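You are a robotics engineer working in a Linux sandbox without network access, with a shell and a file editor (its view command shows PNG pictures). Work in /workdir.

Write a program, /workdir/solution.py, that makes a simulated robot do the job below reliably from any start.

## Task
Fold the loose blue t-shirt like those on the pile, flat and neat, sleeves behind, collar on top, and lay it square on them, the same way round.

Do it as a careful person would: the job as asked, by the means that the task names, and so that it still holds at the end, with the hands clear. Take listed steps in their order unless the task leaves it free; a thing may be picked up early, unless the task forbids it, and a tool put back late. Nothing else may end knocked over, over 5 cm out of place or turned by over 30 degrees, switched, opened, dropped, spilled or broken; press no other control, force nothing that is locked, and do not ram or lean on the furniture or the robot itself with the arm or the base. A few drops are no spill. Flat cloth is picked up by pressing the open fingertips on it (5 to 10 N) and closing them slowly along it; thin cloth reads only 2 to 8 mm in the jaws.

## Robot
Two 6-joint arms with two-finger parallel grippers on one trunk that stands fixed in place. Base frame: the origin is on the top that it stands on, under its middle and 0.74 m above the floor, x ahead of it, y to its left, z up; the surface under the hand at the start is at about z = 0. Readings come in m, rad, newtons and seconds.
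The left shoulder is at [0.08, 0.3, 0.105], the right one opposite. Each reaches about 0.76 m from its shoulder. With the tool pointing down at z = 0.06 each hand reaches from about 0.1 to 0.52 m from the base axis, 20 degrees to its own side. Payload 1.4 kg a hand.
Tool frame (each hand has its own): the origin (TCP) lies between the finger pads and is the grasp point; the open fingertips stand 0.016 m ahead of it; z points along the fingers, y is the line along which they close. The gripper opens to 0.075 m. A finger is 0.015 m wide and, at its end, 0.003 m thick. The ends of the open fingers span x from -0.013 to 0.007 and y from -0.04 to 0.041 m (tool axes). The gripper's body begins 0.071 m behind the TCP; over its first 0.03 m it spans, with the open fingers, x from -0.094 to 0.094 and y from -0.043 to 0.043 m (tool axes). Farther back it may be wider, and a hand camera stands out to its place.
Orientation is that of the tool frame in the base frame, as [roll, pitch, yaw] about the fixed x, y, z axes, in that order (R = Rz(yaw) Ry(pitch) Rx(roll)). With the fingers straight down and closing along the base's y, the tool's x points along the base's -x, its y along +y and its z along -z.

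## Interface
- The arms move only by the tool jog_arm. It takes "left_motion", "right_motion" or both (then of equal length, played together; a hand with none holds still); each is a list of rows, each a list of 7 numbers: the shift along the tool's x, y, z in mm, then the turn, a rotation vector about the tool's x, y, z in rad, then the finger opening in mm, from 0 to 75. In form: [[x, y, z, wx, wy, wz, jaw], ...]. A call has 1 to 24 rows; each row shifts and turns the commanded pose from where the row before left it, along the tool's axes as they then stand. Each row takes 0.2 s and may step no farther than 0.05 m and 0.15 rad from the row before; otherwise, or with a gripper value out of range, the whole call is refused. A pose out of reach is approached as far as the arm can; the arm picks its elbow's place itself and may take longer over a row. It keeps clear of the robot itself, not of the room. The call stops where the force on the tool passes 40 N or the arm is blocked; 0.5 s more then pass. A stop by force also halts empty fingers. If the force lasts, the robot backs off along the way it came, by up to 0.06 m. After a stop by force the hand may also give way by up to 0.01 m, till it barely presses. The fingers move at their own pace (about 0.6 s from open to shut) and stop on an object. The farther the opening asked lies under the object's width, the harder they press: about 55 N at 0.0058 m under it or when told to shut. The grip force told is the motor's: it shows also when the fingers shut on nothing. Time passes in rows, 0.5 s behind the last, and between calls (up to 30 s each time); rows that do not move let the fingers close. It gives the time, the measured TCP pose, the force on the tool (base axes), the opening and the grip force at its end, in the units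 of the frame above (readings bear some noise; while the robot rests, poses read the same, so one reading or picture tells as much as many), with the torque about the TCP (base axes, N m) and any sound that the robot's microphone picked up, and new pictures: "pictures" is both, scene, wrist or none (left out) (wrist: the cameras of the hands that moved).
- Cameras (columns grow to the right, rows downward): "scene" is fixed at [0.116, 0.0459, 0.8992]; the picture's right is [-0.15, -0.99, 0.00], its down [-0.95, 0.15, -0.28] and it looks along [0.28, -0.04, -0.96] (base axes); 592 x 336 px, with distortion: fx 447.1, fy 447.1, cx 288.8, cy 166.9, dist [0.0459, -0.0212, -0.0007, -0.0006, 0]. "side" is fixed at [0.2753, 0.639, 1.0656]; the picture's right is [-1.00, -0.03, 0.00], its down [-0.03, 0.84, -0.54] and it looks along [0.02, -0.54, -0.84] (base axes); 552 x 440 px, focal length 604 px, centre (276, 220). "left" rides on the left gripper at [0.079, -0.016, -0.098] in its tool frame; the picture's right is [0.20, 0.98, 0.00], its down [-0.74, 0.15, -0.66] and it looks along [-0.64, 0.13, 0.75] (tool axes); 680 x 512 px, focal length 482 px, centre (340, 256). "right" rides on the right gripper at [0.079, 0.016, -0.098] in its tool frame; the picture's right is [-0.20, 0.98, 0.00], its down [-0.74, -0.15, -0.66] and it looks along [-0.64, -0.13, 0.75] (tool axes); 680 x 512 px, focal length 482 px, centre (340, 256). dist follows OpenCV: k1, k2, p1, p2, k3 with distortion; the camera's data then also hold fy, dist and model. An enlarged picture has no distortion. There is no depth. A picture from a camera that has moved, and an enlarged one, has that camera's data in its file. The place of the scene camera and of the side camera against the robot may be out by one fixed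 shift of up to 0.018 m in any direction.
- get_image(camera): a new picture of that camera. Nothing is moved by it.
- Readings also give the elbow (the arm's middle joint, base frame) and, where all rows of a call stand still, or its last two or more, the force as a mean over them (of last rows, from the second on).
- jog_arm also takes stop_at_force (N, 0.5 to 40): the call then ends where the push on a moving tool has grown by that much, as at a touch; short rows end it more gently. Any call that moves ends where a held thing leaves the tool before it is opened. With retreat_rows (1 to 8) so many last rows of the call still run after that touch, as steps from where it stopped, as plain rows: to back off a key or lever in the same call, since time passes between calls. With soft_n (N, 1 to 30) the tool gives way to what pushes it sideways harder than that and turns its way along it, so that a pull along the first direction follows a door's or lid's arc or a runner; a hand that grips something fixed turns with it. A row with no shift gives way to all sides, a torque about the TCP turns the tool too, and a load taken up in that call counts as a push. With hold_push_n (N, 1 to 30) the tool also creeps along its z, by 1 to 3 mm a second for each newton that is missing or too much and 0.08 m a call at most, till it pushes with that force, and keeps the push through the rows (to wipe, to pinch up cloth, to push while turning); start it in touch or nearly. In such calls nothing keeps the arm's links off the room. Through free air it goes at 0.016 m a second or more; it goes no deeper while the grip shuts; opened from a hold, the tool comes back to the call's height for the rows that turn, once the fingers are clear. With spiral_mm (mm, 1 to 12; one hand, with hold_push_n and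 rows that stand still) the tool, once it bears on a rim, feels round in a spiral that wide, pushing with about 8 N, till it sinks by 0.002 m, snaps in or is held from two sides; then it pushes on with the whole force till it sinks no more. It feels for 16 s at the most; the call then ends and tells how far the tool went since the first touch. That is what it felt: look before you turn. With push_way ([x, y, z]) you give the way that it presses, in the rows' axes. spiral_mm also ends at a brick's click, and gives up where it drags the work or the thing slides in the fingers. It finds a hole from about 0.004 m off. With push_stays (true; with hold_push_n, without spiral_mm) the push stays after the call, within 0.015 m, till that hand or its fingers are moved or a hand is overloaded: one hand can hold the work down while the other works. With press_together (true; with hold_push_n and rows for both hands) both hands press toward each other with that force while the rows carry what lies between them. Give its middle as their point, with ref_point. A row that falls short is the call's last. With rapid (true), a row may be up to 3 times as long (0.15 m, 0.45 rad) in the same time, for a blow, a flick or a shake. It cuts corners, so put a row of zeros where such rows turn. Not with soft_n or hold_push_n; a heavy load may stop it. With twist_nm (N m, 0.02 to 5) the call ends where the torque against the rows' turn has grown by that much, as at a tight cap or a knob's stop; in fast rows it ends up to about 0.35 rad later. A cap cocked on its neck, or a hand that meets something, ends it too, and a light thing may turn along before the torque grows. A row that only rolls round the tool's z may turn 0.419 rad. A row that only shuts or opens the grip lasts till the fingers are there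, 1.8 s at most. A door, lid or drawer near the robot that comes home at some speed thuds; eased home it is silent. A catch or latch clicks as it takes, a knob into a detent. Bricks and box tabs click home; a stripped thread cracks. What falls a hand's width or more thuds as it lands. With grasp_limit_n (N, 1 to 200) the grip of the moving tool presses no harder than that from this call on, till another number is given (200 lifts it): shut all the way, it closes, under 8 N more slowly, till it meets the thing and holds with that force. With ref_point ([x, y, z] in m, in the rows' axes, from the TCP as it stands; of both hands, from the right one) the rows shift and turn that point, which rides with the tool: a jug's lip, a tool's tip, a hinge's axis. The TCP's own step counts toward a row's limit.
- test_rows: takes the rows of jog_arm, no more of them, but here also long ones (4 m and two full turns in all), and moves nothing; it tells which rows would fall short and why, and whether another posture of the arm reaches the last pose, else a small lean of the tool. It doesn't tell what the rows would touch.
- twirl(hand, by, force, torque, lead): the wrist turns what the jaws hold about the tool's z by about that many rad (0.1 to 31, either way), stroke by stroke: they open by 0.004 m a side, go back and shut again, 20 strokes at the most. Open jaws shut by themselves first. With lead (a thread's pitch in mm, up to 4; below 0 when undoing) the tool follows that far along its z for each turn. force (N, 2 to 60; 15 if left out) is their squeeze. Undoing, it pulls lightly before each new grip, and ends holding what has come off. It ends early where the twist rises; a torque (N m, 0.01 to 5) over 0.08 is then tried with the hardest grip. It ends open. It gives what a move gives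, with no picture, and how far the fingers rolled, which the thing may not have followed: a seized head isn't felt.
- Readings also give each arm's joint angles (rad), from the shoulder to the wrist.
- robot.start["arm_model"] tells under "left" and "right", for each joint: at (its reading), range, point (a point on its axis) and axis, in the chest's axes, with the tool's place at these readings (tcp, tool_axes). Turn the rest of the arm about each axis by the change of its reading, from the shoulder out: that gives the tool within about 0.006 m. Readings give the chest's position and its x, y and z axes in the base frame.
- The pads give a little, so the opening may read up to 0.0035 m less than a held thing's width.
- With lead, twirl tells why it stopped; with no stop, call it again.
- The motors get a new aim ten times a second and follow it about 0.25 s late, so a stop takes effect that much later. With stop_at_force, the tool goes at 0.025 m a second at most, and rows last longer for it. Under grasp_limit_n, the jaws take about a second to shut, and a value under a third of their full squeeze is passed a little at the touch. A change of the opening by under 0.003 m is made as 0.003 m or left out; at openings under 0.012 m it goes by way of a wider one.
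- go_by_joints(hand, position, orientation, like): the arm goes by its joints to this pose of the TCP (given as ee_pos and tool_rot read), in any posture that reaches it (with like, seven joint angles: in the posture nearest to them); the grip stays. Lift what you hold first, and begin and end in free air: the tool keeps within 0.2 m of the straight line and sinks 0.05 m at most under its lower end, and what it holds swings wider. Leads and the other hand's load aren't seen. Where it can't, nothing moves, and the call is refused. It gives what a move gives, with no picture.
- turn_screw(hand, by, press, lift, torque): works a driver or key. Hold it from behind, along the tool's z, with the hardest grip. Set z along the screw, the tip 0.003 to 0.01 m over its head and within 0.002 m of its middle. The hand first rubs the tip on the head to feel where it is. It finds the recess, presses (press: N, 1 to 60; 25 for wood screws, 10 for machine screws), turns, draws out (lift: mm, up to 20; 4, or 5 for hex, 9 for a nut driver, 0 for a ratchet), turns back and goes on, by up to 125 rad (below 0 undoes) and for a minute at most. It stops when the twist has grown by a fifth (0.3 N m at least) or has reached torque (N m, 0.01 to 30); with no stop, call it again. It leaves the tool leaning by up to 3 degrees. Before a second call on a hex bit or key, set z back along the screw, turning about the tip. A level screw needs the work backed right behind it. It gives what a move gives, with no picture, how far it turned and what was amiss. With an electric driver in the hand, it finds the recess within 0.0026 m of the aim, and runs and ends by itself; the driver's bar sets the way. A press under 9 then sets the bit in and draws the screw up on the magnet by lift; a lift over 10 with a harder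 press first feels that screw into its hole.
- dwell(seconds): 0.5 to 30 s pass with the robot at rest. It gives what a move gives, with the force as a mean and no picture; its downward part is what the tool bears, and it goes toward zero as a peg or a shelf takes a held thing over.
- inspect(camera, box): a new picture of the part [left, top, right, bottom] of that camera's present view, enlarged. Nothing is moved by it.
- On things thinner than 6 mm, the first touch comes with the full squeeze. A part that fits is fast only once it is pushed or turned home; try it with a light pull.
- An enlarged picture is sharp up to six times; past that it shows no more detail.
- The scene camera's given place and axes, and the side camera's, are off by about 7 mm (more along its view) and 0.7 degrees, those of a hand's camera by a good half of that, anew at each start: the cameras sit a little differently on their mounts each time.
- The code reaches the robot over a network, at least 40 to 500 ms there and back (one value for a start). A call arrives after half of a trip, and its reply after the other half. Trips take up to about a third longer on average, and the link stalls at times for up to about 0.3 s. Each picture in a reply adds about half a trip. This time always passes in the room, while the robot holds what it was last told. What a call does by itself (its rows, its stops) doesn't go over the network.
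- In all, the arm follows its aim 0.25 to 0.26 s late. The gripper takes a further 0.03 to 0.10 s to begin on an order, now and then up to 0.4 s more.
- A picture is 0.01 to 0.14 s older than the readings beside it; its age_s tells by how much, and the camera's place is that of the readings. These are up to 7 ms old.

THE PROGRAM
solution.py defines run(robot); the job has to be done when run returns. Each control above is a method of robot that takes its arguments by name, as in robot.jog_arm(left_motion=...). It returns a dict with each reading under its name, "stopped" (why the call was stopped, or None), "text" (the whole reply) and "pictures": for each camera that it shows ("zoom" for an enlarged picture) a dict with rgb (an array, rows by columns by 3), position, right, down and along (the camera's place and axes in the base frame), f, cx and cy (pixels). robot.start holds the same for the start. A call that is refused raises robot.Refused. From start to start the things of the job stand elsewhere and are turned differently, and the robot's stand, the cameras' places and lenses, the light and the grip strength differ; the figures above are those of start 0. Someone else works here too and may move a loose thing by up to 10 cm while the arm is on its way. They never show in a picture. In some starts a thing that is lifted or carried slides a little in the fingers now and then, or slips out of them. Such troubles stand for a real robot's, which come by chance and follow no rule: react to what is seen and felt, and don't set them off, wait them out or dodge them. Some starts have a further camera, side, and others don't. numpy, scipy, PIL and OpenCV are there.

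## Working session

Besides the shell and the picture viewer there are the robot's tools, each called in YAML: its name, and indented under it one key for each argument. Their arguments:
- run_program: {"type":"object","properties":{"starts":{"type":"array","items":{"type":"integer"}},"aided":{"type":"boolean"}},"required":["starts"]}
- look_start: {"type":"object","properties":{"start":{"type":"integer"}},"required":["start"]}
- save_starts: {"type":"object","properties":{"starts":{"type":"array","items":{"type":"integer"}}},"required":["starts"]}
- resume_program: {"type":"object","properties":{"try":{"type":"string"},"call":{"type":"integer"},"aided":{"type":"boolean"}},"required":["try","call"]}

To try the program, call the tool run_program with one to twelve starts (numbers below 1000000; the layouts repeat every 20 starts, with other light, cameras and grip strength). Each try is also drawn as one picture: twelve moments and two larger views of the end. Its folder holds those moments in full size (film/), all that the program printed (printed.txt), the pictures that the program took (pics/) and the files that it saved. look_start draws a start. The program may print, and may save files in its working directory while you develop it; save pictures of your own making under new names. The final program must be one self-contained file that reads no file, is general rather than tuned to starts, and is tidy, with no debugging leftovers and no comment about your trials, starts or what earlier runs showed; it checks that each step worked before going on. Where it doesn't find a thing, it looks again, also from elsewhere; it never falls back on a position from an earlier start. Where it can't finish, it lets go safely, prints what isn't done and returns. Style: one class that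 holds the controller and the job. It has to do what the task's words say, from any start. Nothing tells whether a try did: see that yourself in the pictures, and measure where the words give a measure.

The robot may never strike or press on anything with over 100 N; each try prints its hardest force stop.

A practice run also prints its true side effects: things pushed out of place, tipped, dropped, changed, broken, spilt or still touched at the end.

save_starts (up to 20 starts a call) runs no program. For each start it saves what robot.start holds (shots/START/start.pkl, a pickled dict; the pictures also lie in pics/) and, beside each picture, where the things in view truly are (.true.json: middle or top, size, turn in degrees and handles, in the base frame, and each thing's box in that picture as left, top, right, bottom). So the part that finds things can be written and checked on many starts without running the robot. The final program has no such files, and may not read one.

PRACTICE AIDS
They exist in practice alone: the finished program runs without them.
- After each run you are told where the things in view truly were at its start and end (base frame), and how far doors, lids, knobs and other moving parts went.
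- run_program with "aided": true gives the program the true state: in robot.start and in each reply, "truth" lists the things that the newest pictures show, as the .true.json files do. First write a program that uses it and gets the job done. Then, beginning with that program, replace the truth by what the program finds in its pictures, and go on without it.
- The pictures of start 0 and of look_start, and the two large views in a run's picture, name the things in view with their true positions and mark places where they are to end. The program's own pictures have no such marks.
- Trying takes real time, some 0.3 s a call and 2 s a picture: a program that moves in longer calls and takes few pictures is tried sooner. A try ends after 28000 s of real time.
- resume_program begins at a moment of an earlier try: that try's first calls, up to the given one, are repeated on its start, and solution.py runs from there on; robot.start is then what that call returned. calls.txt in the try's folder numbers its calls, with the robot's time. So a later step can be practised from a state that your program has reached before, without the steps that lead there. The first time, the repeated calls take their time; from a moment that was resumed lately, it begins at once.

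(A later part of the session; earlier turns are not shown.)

run_program:
  starts: [232,233,234,235,236,237,238,239,246,251,243,249]
  aided: true

```text
start 232: the program ran to its end; ended at 420 s after 205 calls; force stops 0; side effects: none; picture: runs/033_start232/film.png
truly, at the start (base frame, m): blue t-shirt middle [0.361, 0.033, 0.002], its own corners (two of the hem, then the upper outer ends) [[0.113, -0.108, 0.002], [0.148, 0.223, 0.002], [0.502, 0.272, 0.003], [0.449, -0.23, 0.003]], the middle of its top edge [0.563, 0.012, 0.002], 100% lying open; folded blue t-shirt middle [0.327, 0.524, 0.031], turned -60.0 degrees; folded blue t-shirt middle [0.329, 0.513, 0.01], turned -62.0 degrees
truly, at the end (base frame, m): blue t-shirt middle [0.33, 0.53, 0.053], its own corners (two of the hem, then the upper outer ends) [[0.371, 0.627, 0.047], [0.442, 0.509, 0.047], [0.376, 0.524, 0.047], [0.333, 0.559, 0.047]], the middle of its top edge [0.415, 0.592, 0.049], 27% lying open; folded blue t-shirt middle [0.327, 0.524, 0.031], turned -60.0 degrees; folded blue t-shirt middle [0.329, 0.513, 0.01], turned -62.0 degrees; shredded paper tuft middle [0.189, 0.943, 0.243], turned -118.0 degrees; right small pail handle middle [0.206, 0.986, 0.189], turned to -0.0 degrees (shut 0.0, open 266.0)
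truly, parts that move: right small pail handle turns from 0 (shut) to 266 (open) degrees: -0 at the start, -0 to -0 on the way, -0 at the end

start 233: the program ran to its end; ended at 373 s after 187 calls; force stops 0; side effects: none; picture: runs/033_start233/film.png
truly, at the start (base frame, m): blue t-shirt middle [0.428, 0.038, 0.002], its own corners (two of the hem, then the upper outer ends) [[0.202, -0.136, 0.002], [0.191, 0.197, 0.002], [0.535, 0.294, 0.003], [0.551, -0.21, 0.003]], the middle of its top edge [0.631, 0.045, 0.002], 100% lying open; folded blue t-shirt middle [0.224, 0.483, 0.031], turned -89.0 degrees; folded blue t-shirt middle [0.223, 0.474, 0.01], turned -92.0 degrees
truly, at the end (base frame, m): blue t-shirt middle [0.219, 0.484, 0.053], its own corners (two of the hem, then the upper outer ends) [[0.303, 0.54, 0.047], [0.309, 0.412, 0.047], [0.256, 0.513, 0.057], [0.24, 0.503, 0.046]], the middle of its top edge [0.328, 0.502, 0.044], 28% lying open; folded blue t-shirt middle [0.224, 0.483, 0.031], turned -89.0 degrees; folded blue t-shirt middle [0.223, 0.474, 0.01], turned -92.0 degrees; shredded paper tuft middle [0.239, 0.943, 0.243], turned -118.0 degrees; shredded paper tuft middle [0.159, 0.986, 0.243], turned -118.0 degrees
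truly, parts that move: right small pail handle turns from 0 (shut) to 266 (open) degrees: -0 at the start, -0 to -0 on the way, -0 at the end

start 234: the program ran to its end; ended at 434 s after 186 calls; force stops 0; side effects: none; picture: runs/033_start234/film.png
truly, at the start (base frame, m): blue t-shirt middle [0.372, -0.079, 0.002], its own corners (two of the hem, then the upper outer ends) [[0.145, -0.252, 0.002], [0.136, 0.081, 0.002], [0.48, 0.177, 0.003], [0.494, -0.328, 0.003]], the middle of its top edge [0.575, -0.073, 0.002], 100% lying open; folded blue t-shirt middle [0.259, 0.358, 0.031], turned -76.0 degrees; folded blue t-shirt middle [0.261, 0.356, 0.01], turned -79.0 degrees
truly, at the end (base frame, m): blue t-shirt middle [0.247, 0.355, 0.053], its own corners (two of the hem, then the upper outer ends) [[0.308, 0.434, 0.047], [0.335, 0.286, 0.048], [0.285, 0.399, 0.047], [0.209, 0.431, 0.054]], the middle of its top edge [0.361, 0.381, 0.043], 30% lying open; shredded paper tuft middle [0.139, 0.843, 0.243], turned -118.0 degrees; right small pail handle middle [0.156, 0.886, 0.189], turned to -0.0 degrees (shut 0.0, open 266.0); small tin pail middle [0.121, 0.905, 0.185], turned -118.0 degrees; folded blue t-shirt middle [0.258, 0.359, 0.031], turned -76.0 degrees; shredded paper tuft middle [0.182, 0.924, 0.243], turned -118.0 degrees; folded blue t-shirt middle [0.261, 0.356, 0.01], turned -79.0 degrees
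truly, parts that move: right small pail handle turns from 0 (shut) to 266 (open) degrees: -0 at the start, -0 to -0 on the way, -0 at the end

start 235: the program ran to its end; ended at 444 s after 196 calls; force stops 0; side effects: none; picture: runs/033_start235/film.png
truly, at the start (base frame, m): blue t-shirt middle [0.386, 0.009, 0.002], its own corners (two of the hem, then the upper outer ends) [[0.126, -0.109, 0.002], [0.192, 0.217, 0.002], [0.548, 0.234, 0.003], [0.449, -0.261, 0.003]], the middle of its top edge [0.585, -0.031, 0.002], 100% lying open; folded blue t-shirt middle [0.243, 0.469, 0.031], turned -71.0 degrees; folded blue t-shirt middle [0.245, 0.464, 0.01], turned -74.0 degrees
truly, at the end (base frame, m): blue t-shirt middle [0.231, 0.472, 0.052], its own corners (two of the hem, then the upper outer ends) [[0.314, 0.549, 0.048], [0.333, 0.422, 0.047], [0.261, 0.524, 0.059], [0.226, 0.458, 0.046]], the middle of its top edge [0.33, 0.515, 0.053], 28% lying open; folded blue t-shirt middle [0.243, 0.469, 0.031], turned -71.0 degrees; folded blue t-shirt middle [0.245, 0.464, 0.01], turned -74.0 degrees
truly, parts that move: right small pail handle turns from 0 (shut) to 266 (open) degrees: -0 at the start, -0 to -0 on the way, -0 at the end

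start 236: the program ran to its end; ended at 385 s after 199 calls; force stops 0; side effects: none; picture: runs/033_start236/film.png
truly, at the start (base frame, m): blue t-shirt middle [0.366, -0.02, 0.002], its own corners (two of the hem, then the upper outer ends) [[0.094, -0.107, 0.002], [0.197, 0.21, 0.002], [0.553, 0.185, 0.003], [0.398, -0.295, 0.003]], the middle of its top edge [0.559, -0.082, 0.002], 100% lying open; folded blue t-shirt middle [0.276, 0.437, 0.031], turned -119.0 degrees; folded blue t-shirt middle [0.269, 0.435, 0.01], turned -122.0 degrees
truly, at the end (base frame, m): blue t-shirt middle [0.274, 0.447, 0.054], its own corners (two of the hem, then the upper outer ends) [[0.38, 0.446, 0.048], [0.305, 0.352, 0.052], [0.329, 0.454, 0.047], [0.292, 0.498, 0.055]], the middle of its top edge [0.371, 0.4, 0.046], 26% lying open; folded blue t-shirt middle [0.277, 0.438, 0.031], turned -119.0 degrees; folded blue t-shirt middle [0.269, 0.435, 0.01], turned -122.0 degrees; shredded paper tuft middle [0.189, 0.893, 0.243], turned -118.0 degrees; right small pail handle middle [0.206, 0.936, 0.189], turned to -0.0 degrees (shut 0.0, open 266.0); small tin pail middle [0.171, 0.955, 0.185], turned -118.0 degrees; shredded paper tuft middle [0.232, 0.974, 0.243], turned -118.0 degrees
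truly, parts that move: right small pail handle turns from 0 (shut) to 266 (open) degrees: -0 at the start, -0 to -0 on the way, -0 at the end

start 237: the program ran to its end; ended at 393 s after 205 calls; force stops 1, the hardest at 40 N; side effects: none; picture: runs/033_start237/film.png
truly, at the start (base frame, m): blue t-shirt middle [0.463, 0.008, 0.002], its own corners (two of the hem, then the upper outer ends) [[0.216, -0.135, 0.002], [0.249, 0.197, 0.002], [0.602, 0.248, 0.003], [0.553, -0.254, 0.003]], the middle of its top edge [0.665, -0.011, 0.002], 100% lying open; folded blue t-shirt middle [0.28, 0.474, 0.031], turned -92.0 degrees; folded blue t-shirt middle [0.279, 0.463, 0.01], turned -94.0 degrees
truly, at the end (base frame, m): blue t-shirt middle [0.274, 0.469, 0.053], its own corners (two of the hem, then the upper outer ends) [[0.361, 0.521, 0.048], [0.354, 0.387, 0.047], [0.288, 0.448, 0.047], [0.301, 0.51, 0.049]], the middle of its top edge [0.379, 0.465, 0.043], 27% lying open; folded blue t-shirt middle [0.28, 0.474, 0.031], turned -91.0 degrees; folded blue t-shirt middle [0.279, 0.463, 0.01], turned -94.0 degrees; shredded paper tuft middle [0.239, 0.943, 0.243], turned -118.0 degrees; shredded paper tuft middle [0.159, 0.986, 0.243], turned -118.0 degrees

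start 238: the program ran to its end; ended at 390 s after 180 calls; force stops 0; side effects: none; picture: runs/033_start238/film.png
truly, at the start (base frame, m): blue t-shirt middle [0.309, 0.015, 0.002], its own corners (two of the hem, then the upper outer ends) [[0.08, -0.155, 0.002], [0.075, 0.178, 0.002], [0.42, 0.269, 0.003], [0.428, -0.235, 0.003]], the middle of its top edge [0.512, 0.018, 0.002], 100% lying open; folded blue t-shirt middle [0.237, 0.521, 0.031], turned -77.0 degrees; folded blue t-shirt middle [0.239, 0.519, 0.01], turned -79.0 degrees
truly, at the end (base frame, m): blue t-shirt middle [0.228, 0.525, 0.053], its own corners (two of the hem, then the upper outer ends) [[0.283, 0.617, 0.048], [0.328, 0.48, 0.049], [0.251, 0.579, 0.062], [0.194, 0.59, 0.053]], the middle of its top edge [0.334, 0.563, 0.043], 27% lying open; folded blue t-shirt middle [0.237, 0.521, 0.031], turned -76.0 degrees; folded blue t-shirt middle [0.239, 0.519, 0.01], turned -79.0 degrees; shredded paper tuft middle [0.089, 0.943, 0.243], turned -118.0 degrees; right small pail handle middle [0.106, 0.986, 0.189], turned to -0.0 degrees (shut 0.0, open 266.0)
truly, parts that move: right small pail handle turns from 0 (shut) to 266 (open) degrees: -0 at the start, -0 to -0 on the way, -0 at the end

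start 239: the program ran to its end; ended at 495 s after 250 calls; force stops 1, the hardest at 40 N; side effects: none; picture: runs/033_start239/film.png
truly, at the start (base frame, m): blue t-shirt middle [0.37, -0.066, 0.002], its own corners (two of the hem, then the upper outer ends) [[0.187, -0.285, 0.002], [0.104, 0.037, 0.002], [0.418, 0.207, 0.003], [0.544, -0.282, 0.003]], the middle of its top edge [0.566, -0.016, 0.002], 100% lying open; folded blue t-shirt middle [0.256, 0.432, 0.031], turned -91.0 degrees; folded blue t-shirt middle [0.255, 0.422, 0.01], turned -93.0 degrees
truly, at the end (base frame, m): blue t-shirt middle [0.258, 0.426, 0.052], its own corners (two of the hem, then the upper outer ends) [[0.352, 0.472, 0.048], [0.33, 0.342, 0.046], [0.302, 0.434, 0.053], [0.265, 0.456, 0.049]], the middle of its top edge [0.363, 0.44, 0.048], 28% lying open; folded blue t-shirt middle [0.256, 0.432, 0.031], turned -91.0 degrees; folded blue t-shirt middle [0.255, 0.422, 0.01], turned -93.0 degrees; right small pail handle middle [0.256, 0.886, 0.189], turned to -0.0 degrees (shut 0.0, open 266.0); small tin pail middle [0.221, 0.905, 0.185], turned -118.0 degrees
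truly, parts that move: right small pail handle turns from 0 (shut) to 266 (open) degrees: -0 at the start, -0 to -0 on the way, -0 at the end

start 246: the program ran to its end; ended at 395 s after 199 calls; force stops 0; side effects: none; picture: runs/033_start246/film.png
truly, at the start (base frame, m): blue t-shirt middle [0.337, -0.035, 0.002], its own corners (two of the hem, then the upper outer ends) [[0.08, -0.158, 0.002], [0.139, 0.17, 0.002], [0.495, 0.193, 0.003], [0.405, -0.304, 0.003]], the middle of its top edge [0.537, -0.071, 0.002], 100% lying open; folded blue t-shirt middle [0.297, 0.416, 0.031], turned -104.0 degrees; folded blue t-shirt middle [0.293, 0.407, 0.01], turned -107.0 degrees
truly, at the end (base frame, m): blue t-shirt middle [0.299, 0.414, 0.054], its own corners (two of the hem, then the upper outer ends) [[0.394, 0.449, 0.047], [0.359, 0.325, 0.046], [0.349, 0.426, 0.048], [0.325, 0.439, 0.05]], the middle of its top edge [0.404, 0.398, 0.043], 26% lying open; folded blue t-shirt middle [0.296, 0.42, 0.031], turned -103.0 degrees; folded blue t-shirt middle [0.293, 0.407, 0.01], turned -107.0 degrees; shredded paper tuft middle [0.189, 0.893, 0.243], turned -118.0 degrees; right small pail handle middle [0.206, 0.936, 0.189], turned to -0.0 degrees (shut 0.0, open 266.0); small tin pail middle [0.171, 0.955, 0.185], turned -118.0 degrees; shredded paper tuft middle [0.232, 0.974, 0.243], turned -118.0 degrees
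truly, parts that move: right small pail handle turns from 0 (shut) to 266 (open) degrees: -0 at the start, -0 to -0 on the way, -0 at the end

start 251: the program ran to its end; ended at 373 s after 192 calls; force stops 0; side effects: none; picture: runs/033_start251/film.png
truly, at the start (base frame, m): blue t-shirt middle [0.413, 0.043, 0.002], its own corners (two of the hem, then the upper outer ends) [[0.189, -0.133, 0.002], [0.175, 0.199, 0.002], [0.517, 0.3, 0.003], [0.539, -0.204, 0.003]], the middle of its top edge [0.616, 0.052, 0.002], 100% lying open; folded blue t-shirt middle [0.28, 0.39, 0.031], turned -75.0 degrees; folded blue t-shirt middle [0.282, 0.387, 0.01], turned -77.0 degrees
truly, at the end (base frame, m): blue t-shirt middle [0.269, 0.386, 0.053], its own corners (two of the hem, then the upper outer ends) [[0.328, 0.46, 0.047], [0.371, 0.335, 0.047], [0.298, 0.362, 0.046], [0.277, 0.403, 0.047]], the middle of its top edge [0.376, 0.422, 0.043], 28% lying open; folded blue t-shirt middle [0.28, 0.39, 0.031], turned -75.0 degrees; shredded paper tuft middle [0.189, 0.893, 0.243], turned -118.0 degrees; folded blue t-shirt middle [0.282, 0.387, 0.01], turned -77.0 degrees; shredded paper tuft middle [0.109, 0.936, 0.243], turned -118.0 degrees; right small pail handle middle [0.206, 0.936, 0.189], turned to -0.0 degrees (shut 0.0, open 266.0); small tin pail middle [0.171, 0.955, 0.185], turned -118.0 degrees; shredded paper tuft middle [0.232, 0.974, 0.243], turned -118.0 degrees
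truly, parts that move: right small pail handle turns from 0 (shut) to 266 (open) degrees: -0 at the start, -0 to -0 on the way, -0 at the end

start 243: the program ran to its end; ended at 434 s after 202 calls; force stops 0; side effects: none; picture: runs/033_start243/film.png
truly, at the start (base frame, m): blue t-shirt middle [0.305, 0.012, 0.002], its own corners (two of the hem, then the upper outer ends) [[0.124, -0.209, 0.002], [0.038, 0.112, 0.002], [0.35, 0.285, 0.003], [0.481, -0.202, 0.003]], the middle of its top edge [0.501, 0.064, 0.002], 100% lying open; folded blue t-shirt middle [0.277, 0.518, 0.031], turned -85.0 degrees; folded blue t-shirt middle [0.279, 0.513, 0.01], turned -87.0 degrees
truly, at the end (base frame, m): blue t-shirt middle [0.274, 0.53, 0.052], its own corners (two of the hem, then the upper outer ends) [[0.352, 0.589, 0.047], [0.368, 0.454, 0.047], [0.313, 0.566, 0.056], [0.297, 0.508, 0.047]], the middle of its top edge [0.383, 0.535, 0.043], 29% lying open; folded blue t-shirt middle [0.276, 0.521, 0.031], turned -84.0 degrees; folded blue t-shirt middle [0.279, 0.513, 0.01], turned -87.0 degrees; right small pail handle middle [0.156, 0.986, 0.189], turned to -0.0 degrees (shut 0.0, open 266.0); small tin pail middle [0.121, 1.005, 0.185], turned -118.0 degrees
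truly, parts that move: right small pail handle turns from 0 (shut) to 266 (open) degrees: -0 at the start, -0 to -0 on the way, -0 at the end

start 249: the program ran to its end; ended at 450 s after 206 calls; force stops 0; side effects: none; picture: runs/033_start249/film.png
truly, at the start (base frame, m): blue t-shirt middle [0.356, -0.066, 0.002], its own corners (two of the hem, then the upper outer ends) [[0.113, -0.216, 0.002], [0.137, 0.116, 0.002], [0.488, 0.177, 0.003], [0.453, -0.326, 0.003]], the middle of its top edge [0.558, -0.081, 0.002], 100% lying open; folded blue t-shirt middle [0.313, 0.448, 0.031], turned -87.0 degrees; folded blue t-shirt middle [0.313, 0.441, 0.01], turned -90.0 degrees
truly, at the end (base frame, m): blue t-shirt middle [0.301, 0.445, 0.052], its own corners (two of the hem, then the upper outer ends) [[0.391, 0.509, 0.048], [0.393, 0.368, 0.047], [0.333, 0.478, 0.051], [0.331, 0.426, 0.046]], the middle of its top edge [0.408, 0.466, 0.044], 29% lying open; folded blue t-shirt middle [0.313, 0.448, 0.031], turned -87.0 degrees; folded blue t-shirt middle [0.313, 0.441, 0.01], turned -90.0 degrees; shredded paper tuft middle [0.182, 0.924, 0.243], turned -118.0 degrees
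```

```bash
cd /workdir; ls runs | tail -20; python3 dev/ev.py runs/033_*; grep -H "STOP\|Not done\|^off\|^tug" runs/033_*/log.txt runs/033_*/printed.txt | head -80
```

```text
030_start226
030_start227
030_start228
030_start229
030_start230
030_start231
031_start228
032_start228
033_start232
033_start233
033_start234
033_start235
033_start236
033_start237
033_start238
033_start239
033_start243
033_start246
033_start249
033_start251
runs/033_start232/log.txt:off 0.039 0.032
runs/033_start232/log.txt:tug [ 0.035 -0.099] [ 0. -1.] [-0.019 -0.023] -0.18272629791645079
runs/033_start232/log.txt:tug.pinch.press rt1090 t270.1 
runs/033_start232/log.txt:tug.tug.pinch rt1105 t271.6 
runs/033_start232/log.txt:tug.tug.pinch rt1143 t274.2 
runs/033_start232/log.txt:tug.tug.carry rt1179 t276.3 
runs/033_start232/log.txt:tug.tug.let_go rt1201 t278.8 
runs/033_start232/log.txt:off 0.008 0.007
runs/033_start232/log.txt:off 0.014 0.01
runs/033_start233/log.txt:off 0.005 0.005
runs/033_start233/log.txt:off 0.01 0.01
runs/033_start234/log.txt:off 0.012 0.007
runs/033_start234/log.txt:off 0.008 0.01
runs/033_start235/log.txt:off 0.009 0.011
runs/033_start235/log.txt:off 0.01 0.013
runs/033_start236/log.txt:off 0.011 0.007
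runs/033_start236/log.txt:off 0.007 0.013
runs/033_start237/log.txt:STOP stopped in row 4 (left hand): the force on the tool passed its limit at 40 N (the readings are from after the stop); the commanded pose is now the measured one [(array([-0.22,  0.24,  0.  ,  1.98,  0.86,  1.37,  0.12]), [-0.4, 0.6, 2.2])] 
runs/033_start237/log.txt:off 0.013 0.011
runs/033_start237/log.txt:off 0.014 0.012
runs/033_start238/log.txt:off 0.01 0.013
runs/033_start238/log.txt:off 0.013 0.019
runs/033_start239/log.txt:STOP stopped in row 5 (right hand): the force on the tool passed its limit at 40 N (the readings are from after the stop); the commanded pose is now the measured one [(array([ 0.21,  0.65,  0.  ,  1.39,  0.88,  1.1 , -0.7 ]), [-0.3, -0.2, 1.0])] 
runs/033_start239/log.txt:STOP stopped in row 7 (right hand): the held thing left the tool; the commanded pose is now the measured one [(array([ 0.51,  1.02,  0.  ,  0.66,  1.  ,  1.16, -0.79]), [0.1, -0.3, -0.4]), (array([ 0.26,  0.56,  0.  ,  1.52,  0.58,  1.21, -0.71]), [0.4, 0.5, 0.1])] 
runs/033_start239/log.txt:off 0.005 0.013
runs/033_start239/log.txt:off 0.007 0.015
runs/033_start243/log.txt:off 0.016 0.015
runs/033_start243/log.txt:tug [-0.07   0.101] [0. 1.] [0.011 0.014] -0.113540399231261
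runs/033_start243/log.txt:tug.pinch.press rt1109 t275.5 
runs/033_start243/log.txt:tug.tug.pinch rt1126 t277.0 
runs/033_start243/log.txt:tug.tug.pinch rt1159 t279.7 
runs/033_start243/log.txt:tug.tug.carry rt1185 t281.9 
runs/033_start243/log.txt:tug.tug.let_go rt1249 t289.2 
runs/033_start243/log.txt:off 0.012 0.018
runs/033_start243/log.txt:off 0.008 0.017
runs/033_start246/log.txt:off 0.008 0.009
runs/033_start246/log.txt:off 0.007 0.01
runs/033_start249/log.txt:STOP stopped in row 6 (right hand): the held thing left the tool; the commanded pose is now the measured one [(array([ 0.46,  0.92,  0.  ,  0.87,  1.01,  1.15, -0.73]), [-6.0, 2.2, -1.7]), (array([ 0.3 ,  0.67,  0.  ,  1.32,  0.79,  1.2 , -0.8 ]), [-1.5, -0.4, -0.8])] 
runs/033_start249/log.txt:off 0.008 0.011
runs/033_start249/log.txt:off 0.01 0.013
runs/033_start251/log.txt:off 0.003 0.005
runs/033_start251/log.txt:off 0.009 0.008Traceback (most recent call last):
  File "/workdir/dev/ev.py", line 14, in <module>
    print(re.sub('.*start','',d),'u %.0f..%.0f neck %.0f,%.0f hem %.0f %.0f'%(u[0],u[-1],*n[:2],o[0,0],o[1,0]),'v %.0f..%.0f'%(v[0],v[-1]),'mid %.0f %.0f'%((u[0]-3+n[0]+12)/2,(v[0]+v[-1])/2),'rot %.2f'%((top[1]-low[1])/(top[0]-low[0])),'top',t['top_z'],'low %.0f'%c[:,2].min(),'pile moved',(np.array([x,y])-P[k,:2])@R*1000,[l for l in L if l.startswith('variant')][0][8:])
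                                                                                                                                                                                                                                                                                                                                   ~~~~~~~~~~~~~~~~~~~~~~~~~~~~~~~~~~~~~~~~~^^^
IndexError: list index out of range
```

```bash
cd /workdir; wc -l dev/p1.py dev/p2.py; cat dev/p1.py
```

```text
  503 dev/p1.py
  592 dev/p2.py
 1095 total
"""Folds a t-shirt that lies face down and lays it on a pile of folded ones.

A frame is (x, y, yaw) on the table. In a frame, u runs toward the collar and v to the left of it.
A pose of a hand is (position, rotation, jaw opening in mm, force that it exerts in N).
"""
import cv2
import numpy as np
from scipy.optimize import least_squares, lsq_linear
from scipy.spatial import cKDTree
from scipy.spatial.transform import Rotation

HANDS = ('left', 'right')
SIDE = {'left': 1, 'right': -1}
UP = np.array([0.0, 0.0, 1.0])
DOWN = np.diag([-1.0, 1.0, -1.0])
FREE = np.zeros(3)

# The arm: its moving joints, their stiffness (N m / rad) and how far friction makes them trail (rad).
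JOINTS = [0, 1, 3, 4, 5, 6]
STIFFNESS = np.array([80.0, 80.0, 80.0, 10.0, 10.0, 10.0])
LAG_RISING = np.array([0.007, 0.013, 0.015, 0.018, 0.018, 0.020])
LAG_FALLING = np.array([0.007, 0.013, 0.023, 0.018, 0.018, 0.020])
TIP = 0.016

# Likely size of the unknown errors: a camera's shift and turn, then an arm's base shift and joint offsets.
SCENE_SPREAD = np.repeat([0.012, 0.01], 3)
HAND_SPREAD = np.repeat([0.003, 0.006, 0.02, 0.03, 0.03], 3)

# The cut of the shirt, from the middle of its hem.
HALF_SHIRT = np.array([(0, 0), (0, 0.1665), (0.263, 0.1675), (0.2505, 0.206), (0.336, 0.260), (0.349, 0.253),
                       (0.393, 0.178), (0.436, 0.074), (0.451, 0.054), (0.441, 0.038), (0.435, 0)])
FOLD_LINE = 0.094
HALF_STRIP = np.r_[[(0, 0), (0, FOLD_LINE), (0.428, FOLD_LINE)], HALF_SHIRT[7:]]
# Its outline when flat, with the left side folded in, and with both; and its size when folded in two.
SHIRT, ONE_SLEEVE, STRIP = (np.r_[left, right[-2:0:-1] * [1, -1]] for left, right in
                            ((HALF_SHIRT, HALF_SHIRT), (HALF_STRIP, HALF_SHIRT), (HALF_STRIP, HALF_STRIP)))
FOLDED = np.array([0.229, 0.189])

# The cloth that a side fold's bend takes up, and the angle at which the jaws stand across a shoulder's corner.
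BEND = 0.022
SPLAY = 0.45

# The height of the pile, and how far a neat shirt's size and edges may differ from the pile's.
PILE_TOP = 0.042
NEAT = 0.025

# Where both arms can work on the shirt, and how far it may be set aside from there to clear the pile.
WORK = np.array([0.08, 0.02, 0.0])
ASIDE = np.array([0.0, -0.04, -0.18])

# In the folded shirt's frame: where it is held to be dragged, and the point that it then swivels about.
GRIP = np.array([-0.035, 0.088])
PIVOT = GRIP * (1 - 0.17 / np.linalg.norm(GRIP))
# How far the dragged shirt trails behind the hand (u, v, yaw), and how far the drag turns its top layer.
TRAIL = (-0.001, 0.017, 0.06)
PRINT_SKEW = 0.045

# The foot of the left arm, with a margin.
LEFT_FOOT = np.array([(0.0, 0.24), (0.0, 0.36), (0.122, 0.36), (0.122, 0.24)])

# Spots that the left hand's camera is held over to search the table.
LOOKOUTS = np.array([(0.27, 0.47, 0), (0.45, 0.35, 0), (0.4, 0.05, 0), (0.22, 0.1, 0)])

# The part of the table that is mapped, and the map's cell.
MAP_LOW, MAP_HIGH, CELL = np.array([0.0, -0.42]), np.array([0.74, 0.76]), 0.002


def turn(vector):
    return cv2.Rodrigues(np.asarray(vector, float))[0]


def turn_vector(matrix):
    return Rotation.from_matrix(matrix).as_rotvec()


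def wrapped(angle):
    return (angle + np.pi) % (2 * np.pi) - np.pi


def heading(yaw):
    return np.array([np.cos(yaw), np.sin(yaw), 0.0])


def tool(yaw, lean=0.0, toward=0.0):
    """A tool turned by yaw whose fingers lean out of the vertical in the direction 'toward'."""
    return turn(-lean * heading(toward + np.pi / 2)) @ turn(yaw * UP) @ DOWN


def holding(tip, R):
    """The pose of a shut hand with its fingertips at this point."""
    return tip - TIP * R[:, 2], R, 0, FREE


def place(frame, u, v, z=0.0):
    """The point of the base frame that lies at u, v in the frame."""
    return np.array([frame[0], frame[1], z]) + u * heading(frame[2]) + v * heading(frame[2] + np.pi / 2)


def into(frame, points):
    return (points[..., :2] - frame[:2]) @ turn(frame[2] * UP)[:2, :2]


def out_of(frame, points):
    return points @ turn(frame[2] * UP)[:2, :2].T + frame[:2]


def shifted(frame, u, v=0.0, angle=0.0):
    return np.r_[place(frame, u, v)[:2], frame[2] + angle]


def swivelled(frame, pivot, angle):
    """The frame turned about one of its own points."""
    yaw = frame[2] + angle
    return np.r_[out_of(frame, pivot) - out_of(np.array([0, 0, yaw]), pivot), yaw]


def agree(a, b, distance, angle):
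    """Whether two frames lie that close together."""
    return np.hypot(*(a - b)[:2]) < distance and abs(wrapped(a[2] - b[2])) < angle


def box(size):
    return np.array([(-1, -1), (-1, 1), (1, 1), (1, -1)]) * size / 2


def misfit(a, b, size):
    """How far the corners of a box of that size in one frame lie from their places in the other."""
    return np.abs(into(b, out_of(a, box(size))) - box(size)).max()


def encloses(polygon, point):
    return cv2.pointPolygonTest(polygon.astype(np.float32), tuple(map(float, point)), False) >= 0


def apart(a, b):
    """The gap between two convex polygons; below zero where they overlap."""
    edges = np.r_[a - np.roll(a, 1, 0), b - np.roll(b, 1, 0)]
    normals = edges[:, ::-1] * [1, -1] / np.linalg.norm(edges, axis=1)[:, None]
    on_a, on_b = a @ normals.T, b @ normals.T
    return max((on_a.min(0) - on_b.max(0)).max(), (on_b.min(0) - on_a.max(0)).max())


def outline_gap(polygon):
    """A function that gives the signed distance of points from the polygon's outline."""
    ends = zip(polygon, np.roll(polygon, -1, 0))
    dots = np.concatenate([np.linspace(a, b, int(np.linalg.norm(b - a) / 0.001) + 1, endpoint=False) for a, b in ends])
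    normals = (np.roll(dots, -1, 0) - dots)[:, ::-1] * [-1, 1]
    tree = cKDTree(dots)

    def gap(points):
        distance, nearest = tree.query(points)
        offset = np.sum((points - dots[nearest]) * normals[nearest], 1) / np.linalg.norm(normals[nearest], axis=1)
        return np.where(distance > 0.002, np.copysign(distance, offset), offset)
    return gap


def camera_axes(camera):
    return np.array([camera['right'], camera['down'], camera['along']])


def project(camera, points):
    offset = np.asarray(points, float) - camera['position']
    depth = np.maximum(offset @ camera['along'], 1e-6)
    x, y = offset @ camera['right'] / depth, offset @ camera['down'] / depth
    if 'dist' in camera:
        k1, k2, p1, p2, k3 = camera['dist']
        r2 = np.minimum(x * x + y * y, 1.5)
        gain = 1 + r2 * (k1 + r2 * (k2 + r2 * k3))
        x, y = x * gain + 2 * p1 * x * y + p2 * (r2 + 2 * x * x), y * gain + p1 * (r2 + 2 * y * y) + 2 * p2 * x * y
    return np.stack([camera['cx'] + camera['f'] * x, camera['cy'] + camera.get('fy', camera['f']) * y], -1)


def sight_lines(camera, pixels):
    if not len(pixels):
        return np.zeros((0, 3))
    lens = np.array([[camera['f'], 0, camera['cx']], [0, camera.get('fy', camera['f']), camera['cy']], [0, 0, 1.0]])
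    flat = cv2.undistortPoints(pixels[:, None], lens, np.array(camera.get('dist', np.zeros(5)), float))[:, 0]
    return np.c_[flat, np.ones(len(flat))]


def on_plane(camera, lines, z):
    """Where the sight lines meet the plane at height z, and how far off that is."""
    ways = lines @ camera_axes(camera)
    reach = (z - camera['position'][2]) / np.minimum(ways[:, 2], -1e-3)
    return (camera['position'] + ways * reach[:, None])[:, :2], reach


def top_view(camera, image, z):
    """The image laid on the plane at height z: rows along x, columns along y, zero where unseen."""
    x, y = np.meshgrid(*(np.arange(a, b, CELL) for a, b in zip(MAP_LOW, MAP_HIGH)), indexing='ij')
    pixel = np.clip(project(camera, np.stack([x, y, np.full_like(x, z)], -1)) - 0.5, -9, 1e4).astype(np.float32)
    return cv2.remap(image.astype(np.float32), pixel[..., 0], pixel[..., 1], cv2.INTER_LINEAR)


def map_points(mask):
    return np.argwhere(mask) * CELL + MAP_LOW


def map_mask(polygon):
    mask = np.zeros([len(np.arange(a, b, CELL)) for a, b in zip(MAP_LOW, MAP_HIGH)], np.uint8)
    return cv2.fillPoly(mask, [np.round((polygon - MAP_LOW) / CELL)[:, ::-1].astype(np.int32)], 1) > 0


def grown(mask, size):
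    return cv2.dilate(mask.astype(np.uint8), np.ones((size, size))) > 0


def shrunk(mask, size):
    return cv2.erode(mask.astype(np.uint8), np.ones((size, size))) > 0


def cloth_and_table(rgb):
    """Masks of the blue cloth and of the light table top."""
    smooth = cv2.GaussianBlur(rgb.astype(np.float32), (0, 0), 0.8)
    red = smooth[..., 0]
    blue = (smooth[..., 2] - red) / (smooth.sum(-1) + 30) > 0.07
    cloth = grown(shrunk(blue, 5), 5)
    return cloth, (red > 0.5 * np.percentile(red, 90)) & ~cloth


def cloth_edge(camera):
    """Sight lines to the places where the cloth ends on the bare table."""
    cloth, table = cloth_and_table(camera['rgb'])
    hidden = grown(shrunk(~cloth & ~table, 7), 15)
    rows, columns = np.nonzero(cloth & ~shrunk(cloth, 3) & grown(table, 7) & ~hidden)
    return sight_lines(camera, np.c_[columns, rows] + 0.5)


def pattern(weights, frame):
    """The cells of a map that carry weight, as points in the frame, and their shares of the weight."""
    return into(frame, map_points(weights != 0)), weights[weights != 0] / np.abs(weights).sum()


def outline_pattern(polygon):
    """A pattern of cloth inside the polygon and table round it."""
    frame = np.r_[(MAP_LOW + MAP_HIGH) / 2 - polygon.mean(0), 0]
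    inside = map_mask(out_of(frame, polygon))
    return pattern(2.0 * inside - grown(inside, 19), frame)


def best_match(evidence, points, weights, yaws, step=1):
    """The frame in which a pattern agrees best with the map of evidence, and its score (1 at best)."""
    cell = step * CELL
    half = int(np.linalg.norm(points, axis=1).max() / cell) + 2
    coarse = cv2.blur(evidence, (step, step))[::step, ::step]
    best = (-np.inf, None)
    for yaw in yaws:
        kernel = np.zeros((2 * half + 1, 2 * half + 1), np.float32)
        np.add.at(kernel, tuple(np.round(out_of(np.array([0, 0, yaw]), points) / cell).astype(int).T + half), weights)
        score = cv2.filter2D(coarse, -1, kernel, borderType=cv2.BORDER_CONSTANT)
        at = np.unravel_index(score.argmax(), score.shape)
        if score[at] > best[0]:
            best = (score[at], np.r_[MAP_LOW + cell * np.array(at), wrapped(yaw)])
    return best[1], float(best[0])


def silhouette(evidence, spot):
    """The outline of the piece of cloth that lies at the spot or nearest to it; None if there is none."""
    cloth = grown(shrunk(evidence > 0.3, 3), 3).astype(np.uint8)
    shapes = cv2.findContours(cloth, cv2.RETR_EXTERNAL, cv2.CHAIN_APPROX_NONE)[0]
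    shapes = [(shape[:, 0, ::-1] * CELL + MAP_LOW).astype(np.float32) for shape in shapes]
    return max((shape for shape in shapes if cv2.contourArea(shape) > 0.012), default=None,
               key=lambda shape: cv2.pointPolygonTest(shape, (float(spot[0]), float(spot[1])), True))


def rectangle(outline, yaw):
    """The frame and size of the rectangle along the outline's straight sides that is turned least from yaw."""
    hull = cv2.convexHull(outline)[:, 0]
    sides = (hull - np.roll(hull, 1, 0)) @ [1, 1j]
    for sharpness in (0, 3, 3):
        slants = np.exp(4j * (np.angle(sides) - yaw))
        yaw += np.angle(np.sum(np.abs(sides) * np.exp(sharpness * slants.real) * slants)) / 4
    flat = into(np.array([0, 0, yaw]), hull)
    middle = out_of(np.array([0, 0, yaw]), (flat.min(0) + flat.max(0)) / 2)
    return np.r_[middle, wrapped(yaw)], np.ptp(flat, axis=0) + CELL


def flanks(edge, u):
    """How far to the left of its frame the strip's left and right edges lie at u."""
    near = edge[np.abs(edge[:, 0] - u) < 0.02, 1]
    found = [near[np.abs(side * near - FOLD_LINE) < 0.06] for side in (1, -1)]
    return np.array([np.median(v) if len(v) > 3 else side * FOLD_LINE for v, side in zip(found, (1, -1))])


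def centred(frame, edge, low, high):
    """The frame set on the line that runs midway between the strip's flanks at u = low and u = high."""
    slope, v = np.polyfit([low, high], [flanks(edge, low).mean(), flanks(edge, high).mean()], 1)
    return shifted(frame, 0, v, slope)


class ShirtFolder:
    """The controller and the job. A step that cannot be finished raises RuntimeError."""

    def __init__(self, robot):
        self.robot = robot
        self.last = robot.start
        self.errors = {'scene': np.zeros(6), 'left': np.zeros(15), 'right': np.zeros(15)}
        self.model, self.aim, self.q, self.lag, self.jaw = {}, {}, {}, {}, {}
        chest = np.array(robot.start['chest position'])
        for hand in HANDS:
            m = robot.start['arm_model'][hand]
            axes = np.array(m['axis'])[JOINTS]
            self.model[hand] = dict(
                at=np.array(m['at'])[JOINTS], range=np.array(m['range'])[JOINTS],
                point=np.array(m['point'])[JOINTS] + chest, axis=axes / np.linalg.norm(axes, axis=1)[:, None],
                tcp=np.array(m['tcp']) + chest, tool=Rotation.from_matrix(np.array(m['tool_axes']).T).as_matrix())
            self.jaw[hand] = min(75.0, 1000 * self.last[hand + '_gripper_width'])
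        camera = robot.start['pictures']['left']
        p, R, _ = self.forward('left', self.joints('left'))
        self.mount = R.T @ (camera['position'] - p), R.T @ camera_axes(camera).T
        self.cut = SHIRT
        self.bare = self.outline = self.motif = None

    # Kinematics

    def forward(self, hand, q):
        """The tool's pose as the robot reads it at these joint angles, and its Jacobian."""
        m = self.model[hand]
        R, t = np.eye(3), np.zeros(3)
        points, axes = np.empty((6, 3)), np.empty((6, 3))
        for i in range(6):
            points[i], axes[i] = R @ m['point'][i] + t, R @ m['axis'][i]
            step = turn(axes[i] * (q[i] - m['at'][i]))
            R, t = step @ R, step @ (t - points[i]) + points[i]
        p = R @ m['tcp'] + t
        return p, R @ m['tool'], np.r_[np.cross(axes, p - points).T, axes.T]

    def actual(self, hand, q):
        """The same with the arm's errors put right."""
        p, R, J = self.forward(hand, q + self.errors[hand][9:])
        return p + self.errors[hand][6:9], R, J

    def inverse(self, hand, p, R, q=None):
        """Joint angles that truly reach p, as near to the rotation R as the arm can be there."""
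        m = self.model[hand]
        if q is None:
            q = m['at'].copy()
            radial = self.radial(hand, p)
            q[0] = radial * m['axis'][0, 2]
            q[5] = np.clip(wrapped(np.arctan2(-R[0, 1], R[1, 1]) - radial) * m['axis'][5, 2], -2, 2)
        weight = np.array([1, 1, 1, 0.05, 0.05, 0.05])
        low, high = m['range'][:, 0] + 0.05, m['range'][:, 1] - 0.05
        low[2], high[3] = 0.6, 1.38
        q = np.clip(q, low, high)
        for _ in range(30):
            at, rot, J = self.actual(hand, q)
            error = np.r_[p - at, cv2.Rodrigues(R @ rot.T)[0].ravel()] * weight
            change = lsq_linear(np.r_[J * weight[:, None], 1e-3 * np.eye(6)], np.r_[error, np.zeros(6)], method='bvls',
                                bounds=(np.maximum(low - q, -0.4), np.minimum(high - q, 0.4))).x
            q = q + change
            if np.abs(change).max() < 2e-3:
                break
        return q

    def radial(self, hand, p):
        base = self.model[hand]['point'][0]
        return np.arctan2(p[1] - base[1], p[0] - base[0])

    def reach(self, hand, p):
        return np.hypot(*(p[:2] - self.model[hand]['point'][0, :2]))

    def handy_yaw(self, hand, p, yaw):
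        """This yaw or its opposite, whichever twists the wrist less at p."""
        radial = self.radial(hand, p)
        return radial + wrapped(2 * (yaw - radial)) / 2

    def joints(self, hand):
        return np.array(self.last[hand + '_joint angles'])[JOINTS]

    def measured(self, hand):
        return self.actual(hand, self.joints(hand))[:2]

    def planned(self, hand):
        return self.actual(hand, self.q[hand])[:2]

    # Motion

    def anchor(self, hand):
        """Gives the arm an absolute aim where it stands, so that the relative rows start from a known pose."""
        self.q[hand], self.lag[hand] = self.joints(hand), np.zeros(6)
        p, R = np.array(self.last[hand + '_ee_pos']), self.last[hand + '_tool_rot']
        self.aim[hand] = (p, Rotation.from_euler('xyz', R).as_matrix())
        self.last = self.robot.go_by_joints(hand=hand, position=p.tolist(), orientation=list(R))

    def motor_aim(self, hand, p, R, force):
        """The pose to command so that the soft joints, with their friction, reach p and R and exert the force."""
        q = self.inverse(hand, p, R, self.q[hand])
        self.lag[hand] = np.clip(self.lag[hand] + 4 * (q - self.q[hand]), -LAG_FALLING, LAG_RISING)
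        self.q[hand] = q
        give = force @ self.actual(hand, q)[2][:3] / STIFFNESS
        limits = self.model[hand]['range']
        return self.forward(hand, np.clip(q + self.lag[hand] + give, limits[:, 0] + 0.01, limits[:, 1] - 0.01))[:2]

    def play(self, paths, **options):
        """Moves the hands together along their lists of poses."""
        rows = {hand: [] for hand in paths}
        for k in range(max(map(len, paths.values()))):
            steps = {hand: path[min(k, len(path) - 1)] for hand, path in paths.items()}
            aims = {hand: self.motor_aim(hand, p, R, force) for hand, (p, R, _, force) in steps.items()}
            parts = int(max(max(np.linalg.norm(p - self.aim[hand][0]) / 0.049,
                                np.linalg.norm(turn_vector(self.aim[hand][1].T @ R)) / 0.148)
                            for hand, (p, R) in aims.items())) + 1
            for hand, (p, R) in aims.items():
                p0, R0 = self.aim[hand]
                spin = turn_vector(R0.T @ R) / parts
                self.jaw[hand] = float(steps[hand][2])
                for i in range(parts):
                    shift = (R0 @ turn(spin * i)).T @ (p - p0) * 1000 / parts
                    rows[hand].append([*map(float, shift), *map(float, spin), self.jaw[hand]])
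                self.aim[hand] = (p, R)
        for i in range(0, len(rows[hand]), 24):
            self.last = self.robot.jog_arm(**{hand + '_motion': rows[hand][i:i + 24] for hand in rows}, **options)
            if self.last['stopped'] or 'out of reach' in self.last['text']:
                for hand in paths:
                    self.anchor(hand)
                return False
        return True

    def line(self, hand, *stops, step=0.025, start=None):
        """Poses along straight lines through the stops."""
        p0, R0, jaw0, force0 = start or (*self.planned(hand), self.jaw[hand], FREE)
        path = []
        for p, R, jaw, force in stops:
            spin = turn_vector(R0.T @ R)
            n = int(max(np.linalg.norm(p - p0) / step, np.linalg.norm(spin) / 0.11)) + 1
            path += [(p0 + (p - p0) * t, R0 @ turn(spin * t), jaw0 + (jaw - jaw0) * t, force0 + (force - force0) * t)
                     for t in np.arange(1, n + 1) / n]
            p0, R0, jaw0, force0 = p, R, jaw, force
        return path

    def swing(self, hand, p, R, jaw):
        """Poses of a free move by the joints that doesn't dip on its way."""
        q0, q1 = self.q[hand], self.inverse(hand, p, R)
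        p0, R0, _ = self.actual(hand, q0)
        p1, R1, _ = self.actual(hand, q1)
        n = int(max(np.linalg.norm(p1 - p0) / 0.036, np.linalg.norm(turn_vector(R0.T @ R1)) / 0.115)) + 1
        path = []
        for t in np.arange(1, n + 1) / n:
            at, rot, _ = self.actual(hand, q0 + (q1 - q0) * t)
            at[2] = max(at[2], p0[2] + (p1[2] - p0[2]) * t)
            path.append((at, rot, jaw, FREE))
        return path

    @staticmethod
    def touching(spot, R, jaw):
        """The TCP's place when the middle of the fingertips is over the spot and their lowest corner at its height."""
        return spot - TIP * R[:, 2] + UP * (abs(R[2, 1]) * (jaw / 2000 + 0.002) + abs(R[2, 0]) * 0.005)

    # Seeing

    def snap(self, name):
        picture = self.robot.get_image(camera=name)['pictures'][name]
        return dict(picture, name=name, q=self.joints(name) if name in HANDS else None)

    def corrected(self, view):
        """The picture with its camera's errors put right."""
        name, errors = view['name'], self.errors[view['name']]
        if name in HANDS:
            p, R, _ = self.forward(name, view['q'])
            true_p, true_R, _ = self.actual(name, view['q'])
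            position = true_p + true_R @ (R.T @ (view['position'] - p) + errors[:3])
            rotation = true_R @ turn(errors[3:6]) @ R.T
        else:
            position, rotation = view['position'] + errors[:3], turn(errors[3:6])
        return dict(view, position=position, **{axis: rotation @ view[axis] for axis in ('right', 'down', 'along')})

    def evidence(self, view, z):
        """A map that is 1 on cloth, -1 on the table and 0 where neither is seen."""
        cloth, table = cloth_and_table(view['rgb'])
        return top_view(self.corrected(view), 1.0 * cloth - table, z)

    def fit_cameras(self, views, shirt):
        """Fits the errors of these cameras and arms to the flat shirt's outline; gives each picture's agreement."""
        gap = outline_gap(SHIRT)
        names = sorted({view['name'] for view in views})
        spreads = [HAND_SPREAD if name in HANDS else SCENE_SPREAD for name in names]
        sightings = []
        for view in views:
            lines = cloth_edge(view)
            points, reach = on_plane(self.corrected(view), lines, 0.002)
            leeway = 0.025 + 0.12 * reach * (view['name'] in HANDS)
            chosen = np.flatnonzero(np.abs(gap(into(shirt, points))) < np.minimum(leeway, 0.09))
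            chosen = chosen[::len(chosen) // 150 + 1]
            noise = 0.0005 + 0.008 * reach[chosen] ** 2 if view['name'] in HANDS else 0.001
            sightings.append((view, lines[chosen], noise))

        def gaps(x):
            for name, spread, part in zip(names, spreads, np.split(x[3:], np.cumsum([len(s) for s in spreads]))):
                self.errors[name] = part * spread
            frame = shirt + 0.01 * x[:3]
            return [gap(into(frame, on_plane(self.corrected(view), lines, 0.002)[0])) / noise
                    for view, lines, noise in sightings]

        def cost(x, scale):
            off = np.concatenate(gaps(x))
            drift = [self.actual(view['name'], view['q'])[0] - self.forward(view['name'], view['q'])[0]
                     for view in views if view['name'] in HANDS]
            return np.r_[off / np.sqrt(1 + np.abs(off) / scale + (off / scale) ** 2), 4 * x[3:], 400 * np.ravel(drift)]

        x = np.concatenate([np.zeros(3)] + [self.errors[name] / spread for name, spread in zip(names, spreads)])
        for scale in (30, 8, 3):
            x = least_squares(cost, x, args=(scale,), max_nfev=8).x
        return [np.mean(np.abs(m) < 4) if len(m) else 0.0 for m in gaps(x)]
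```

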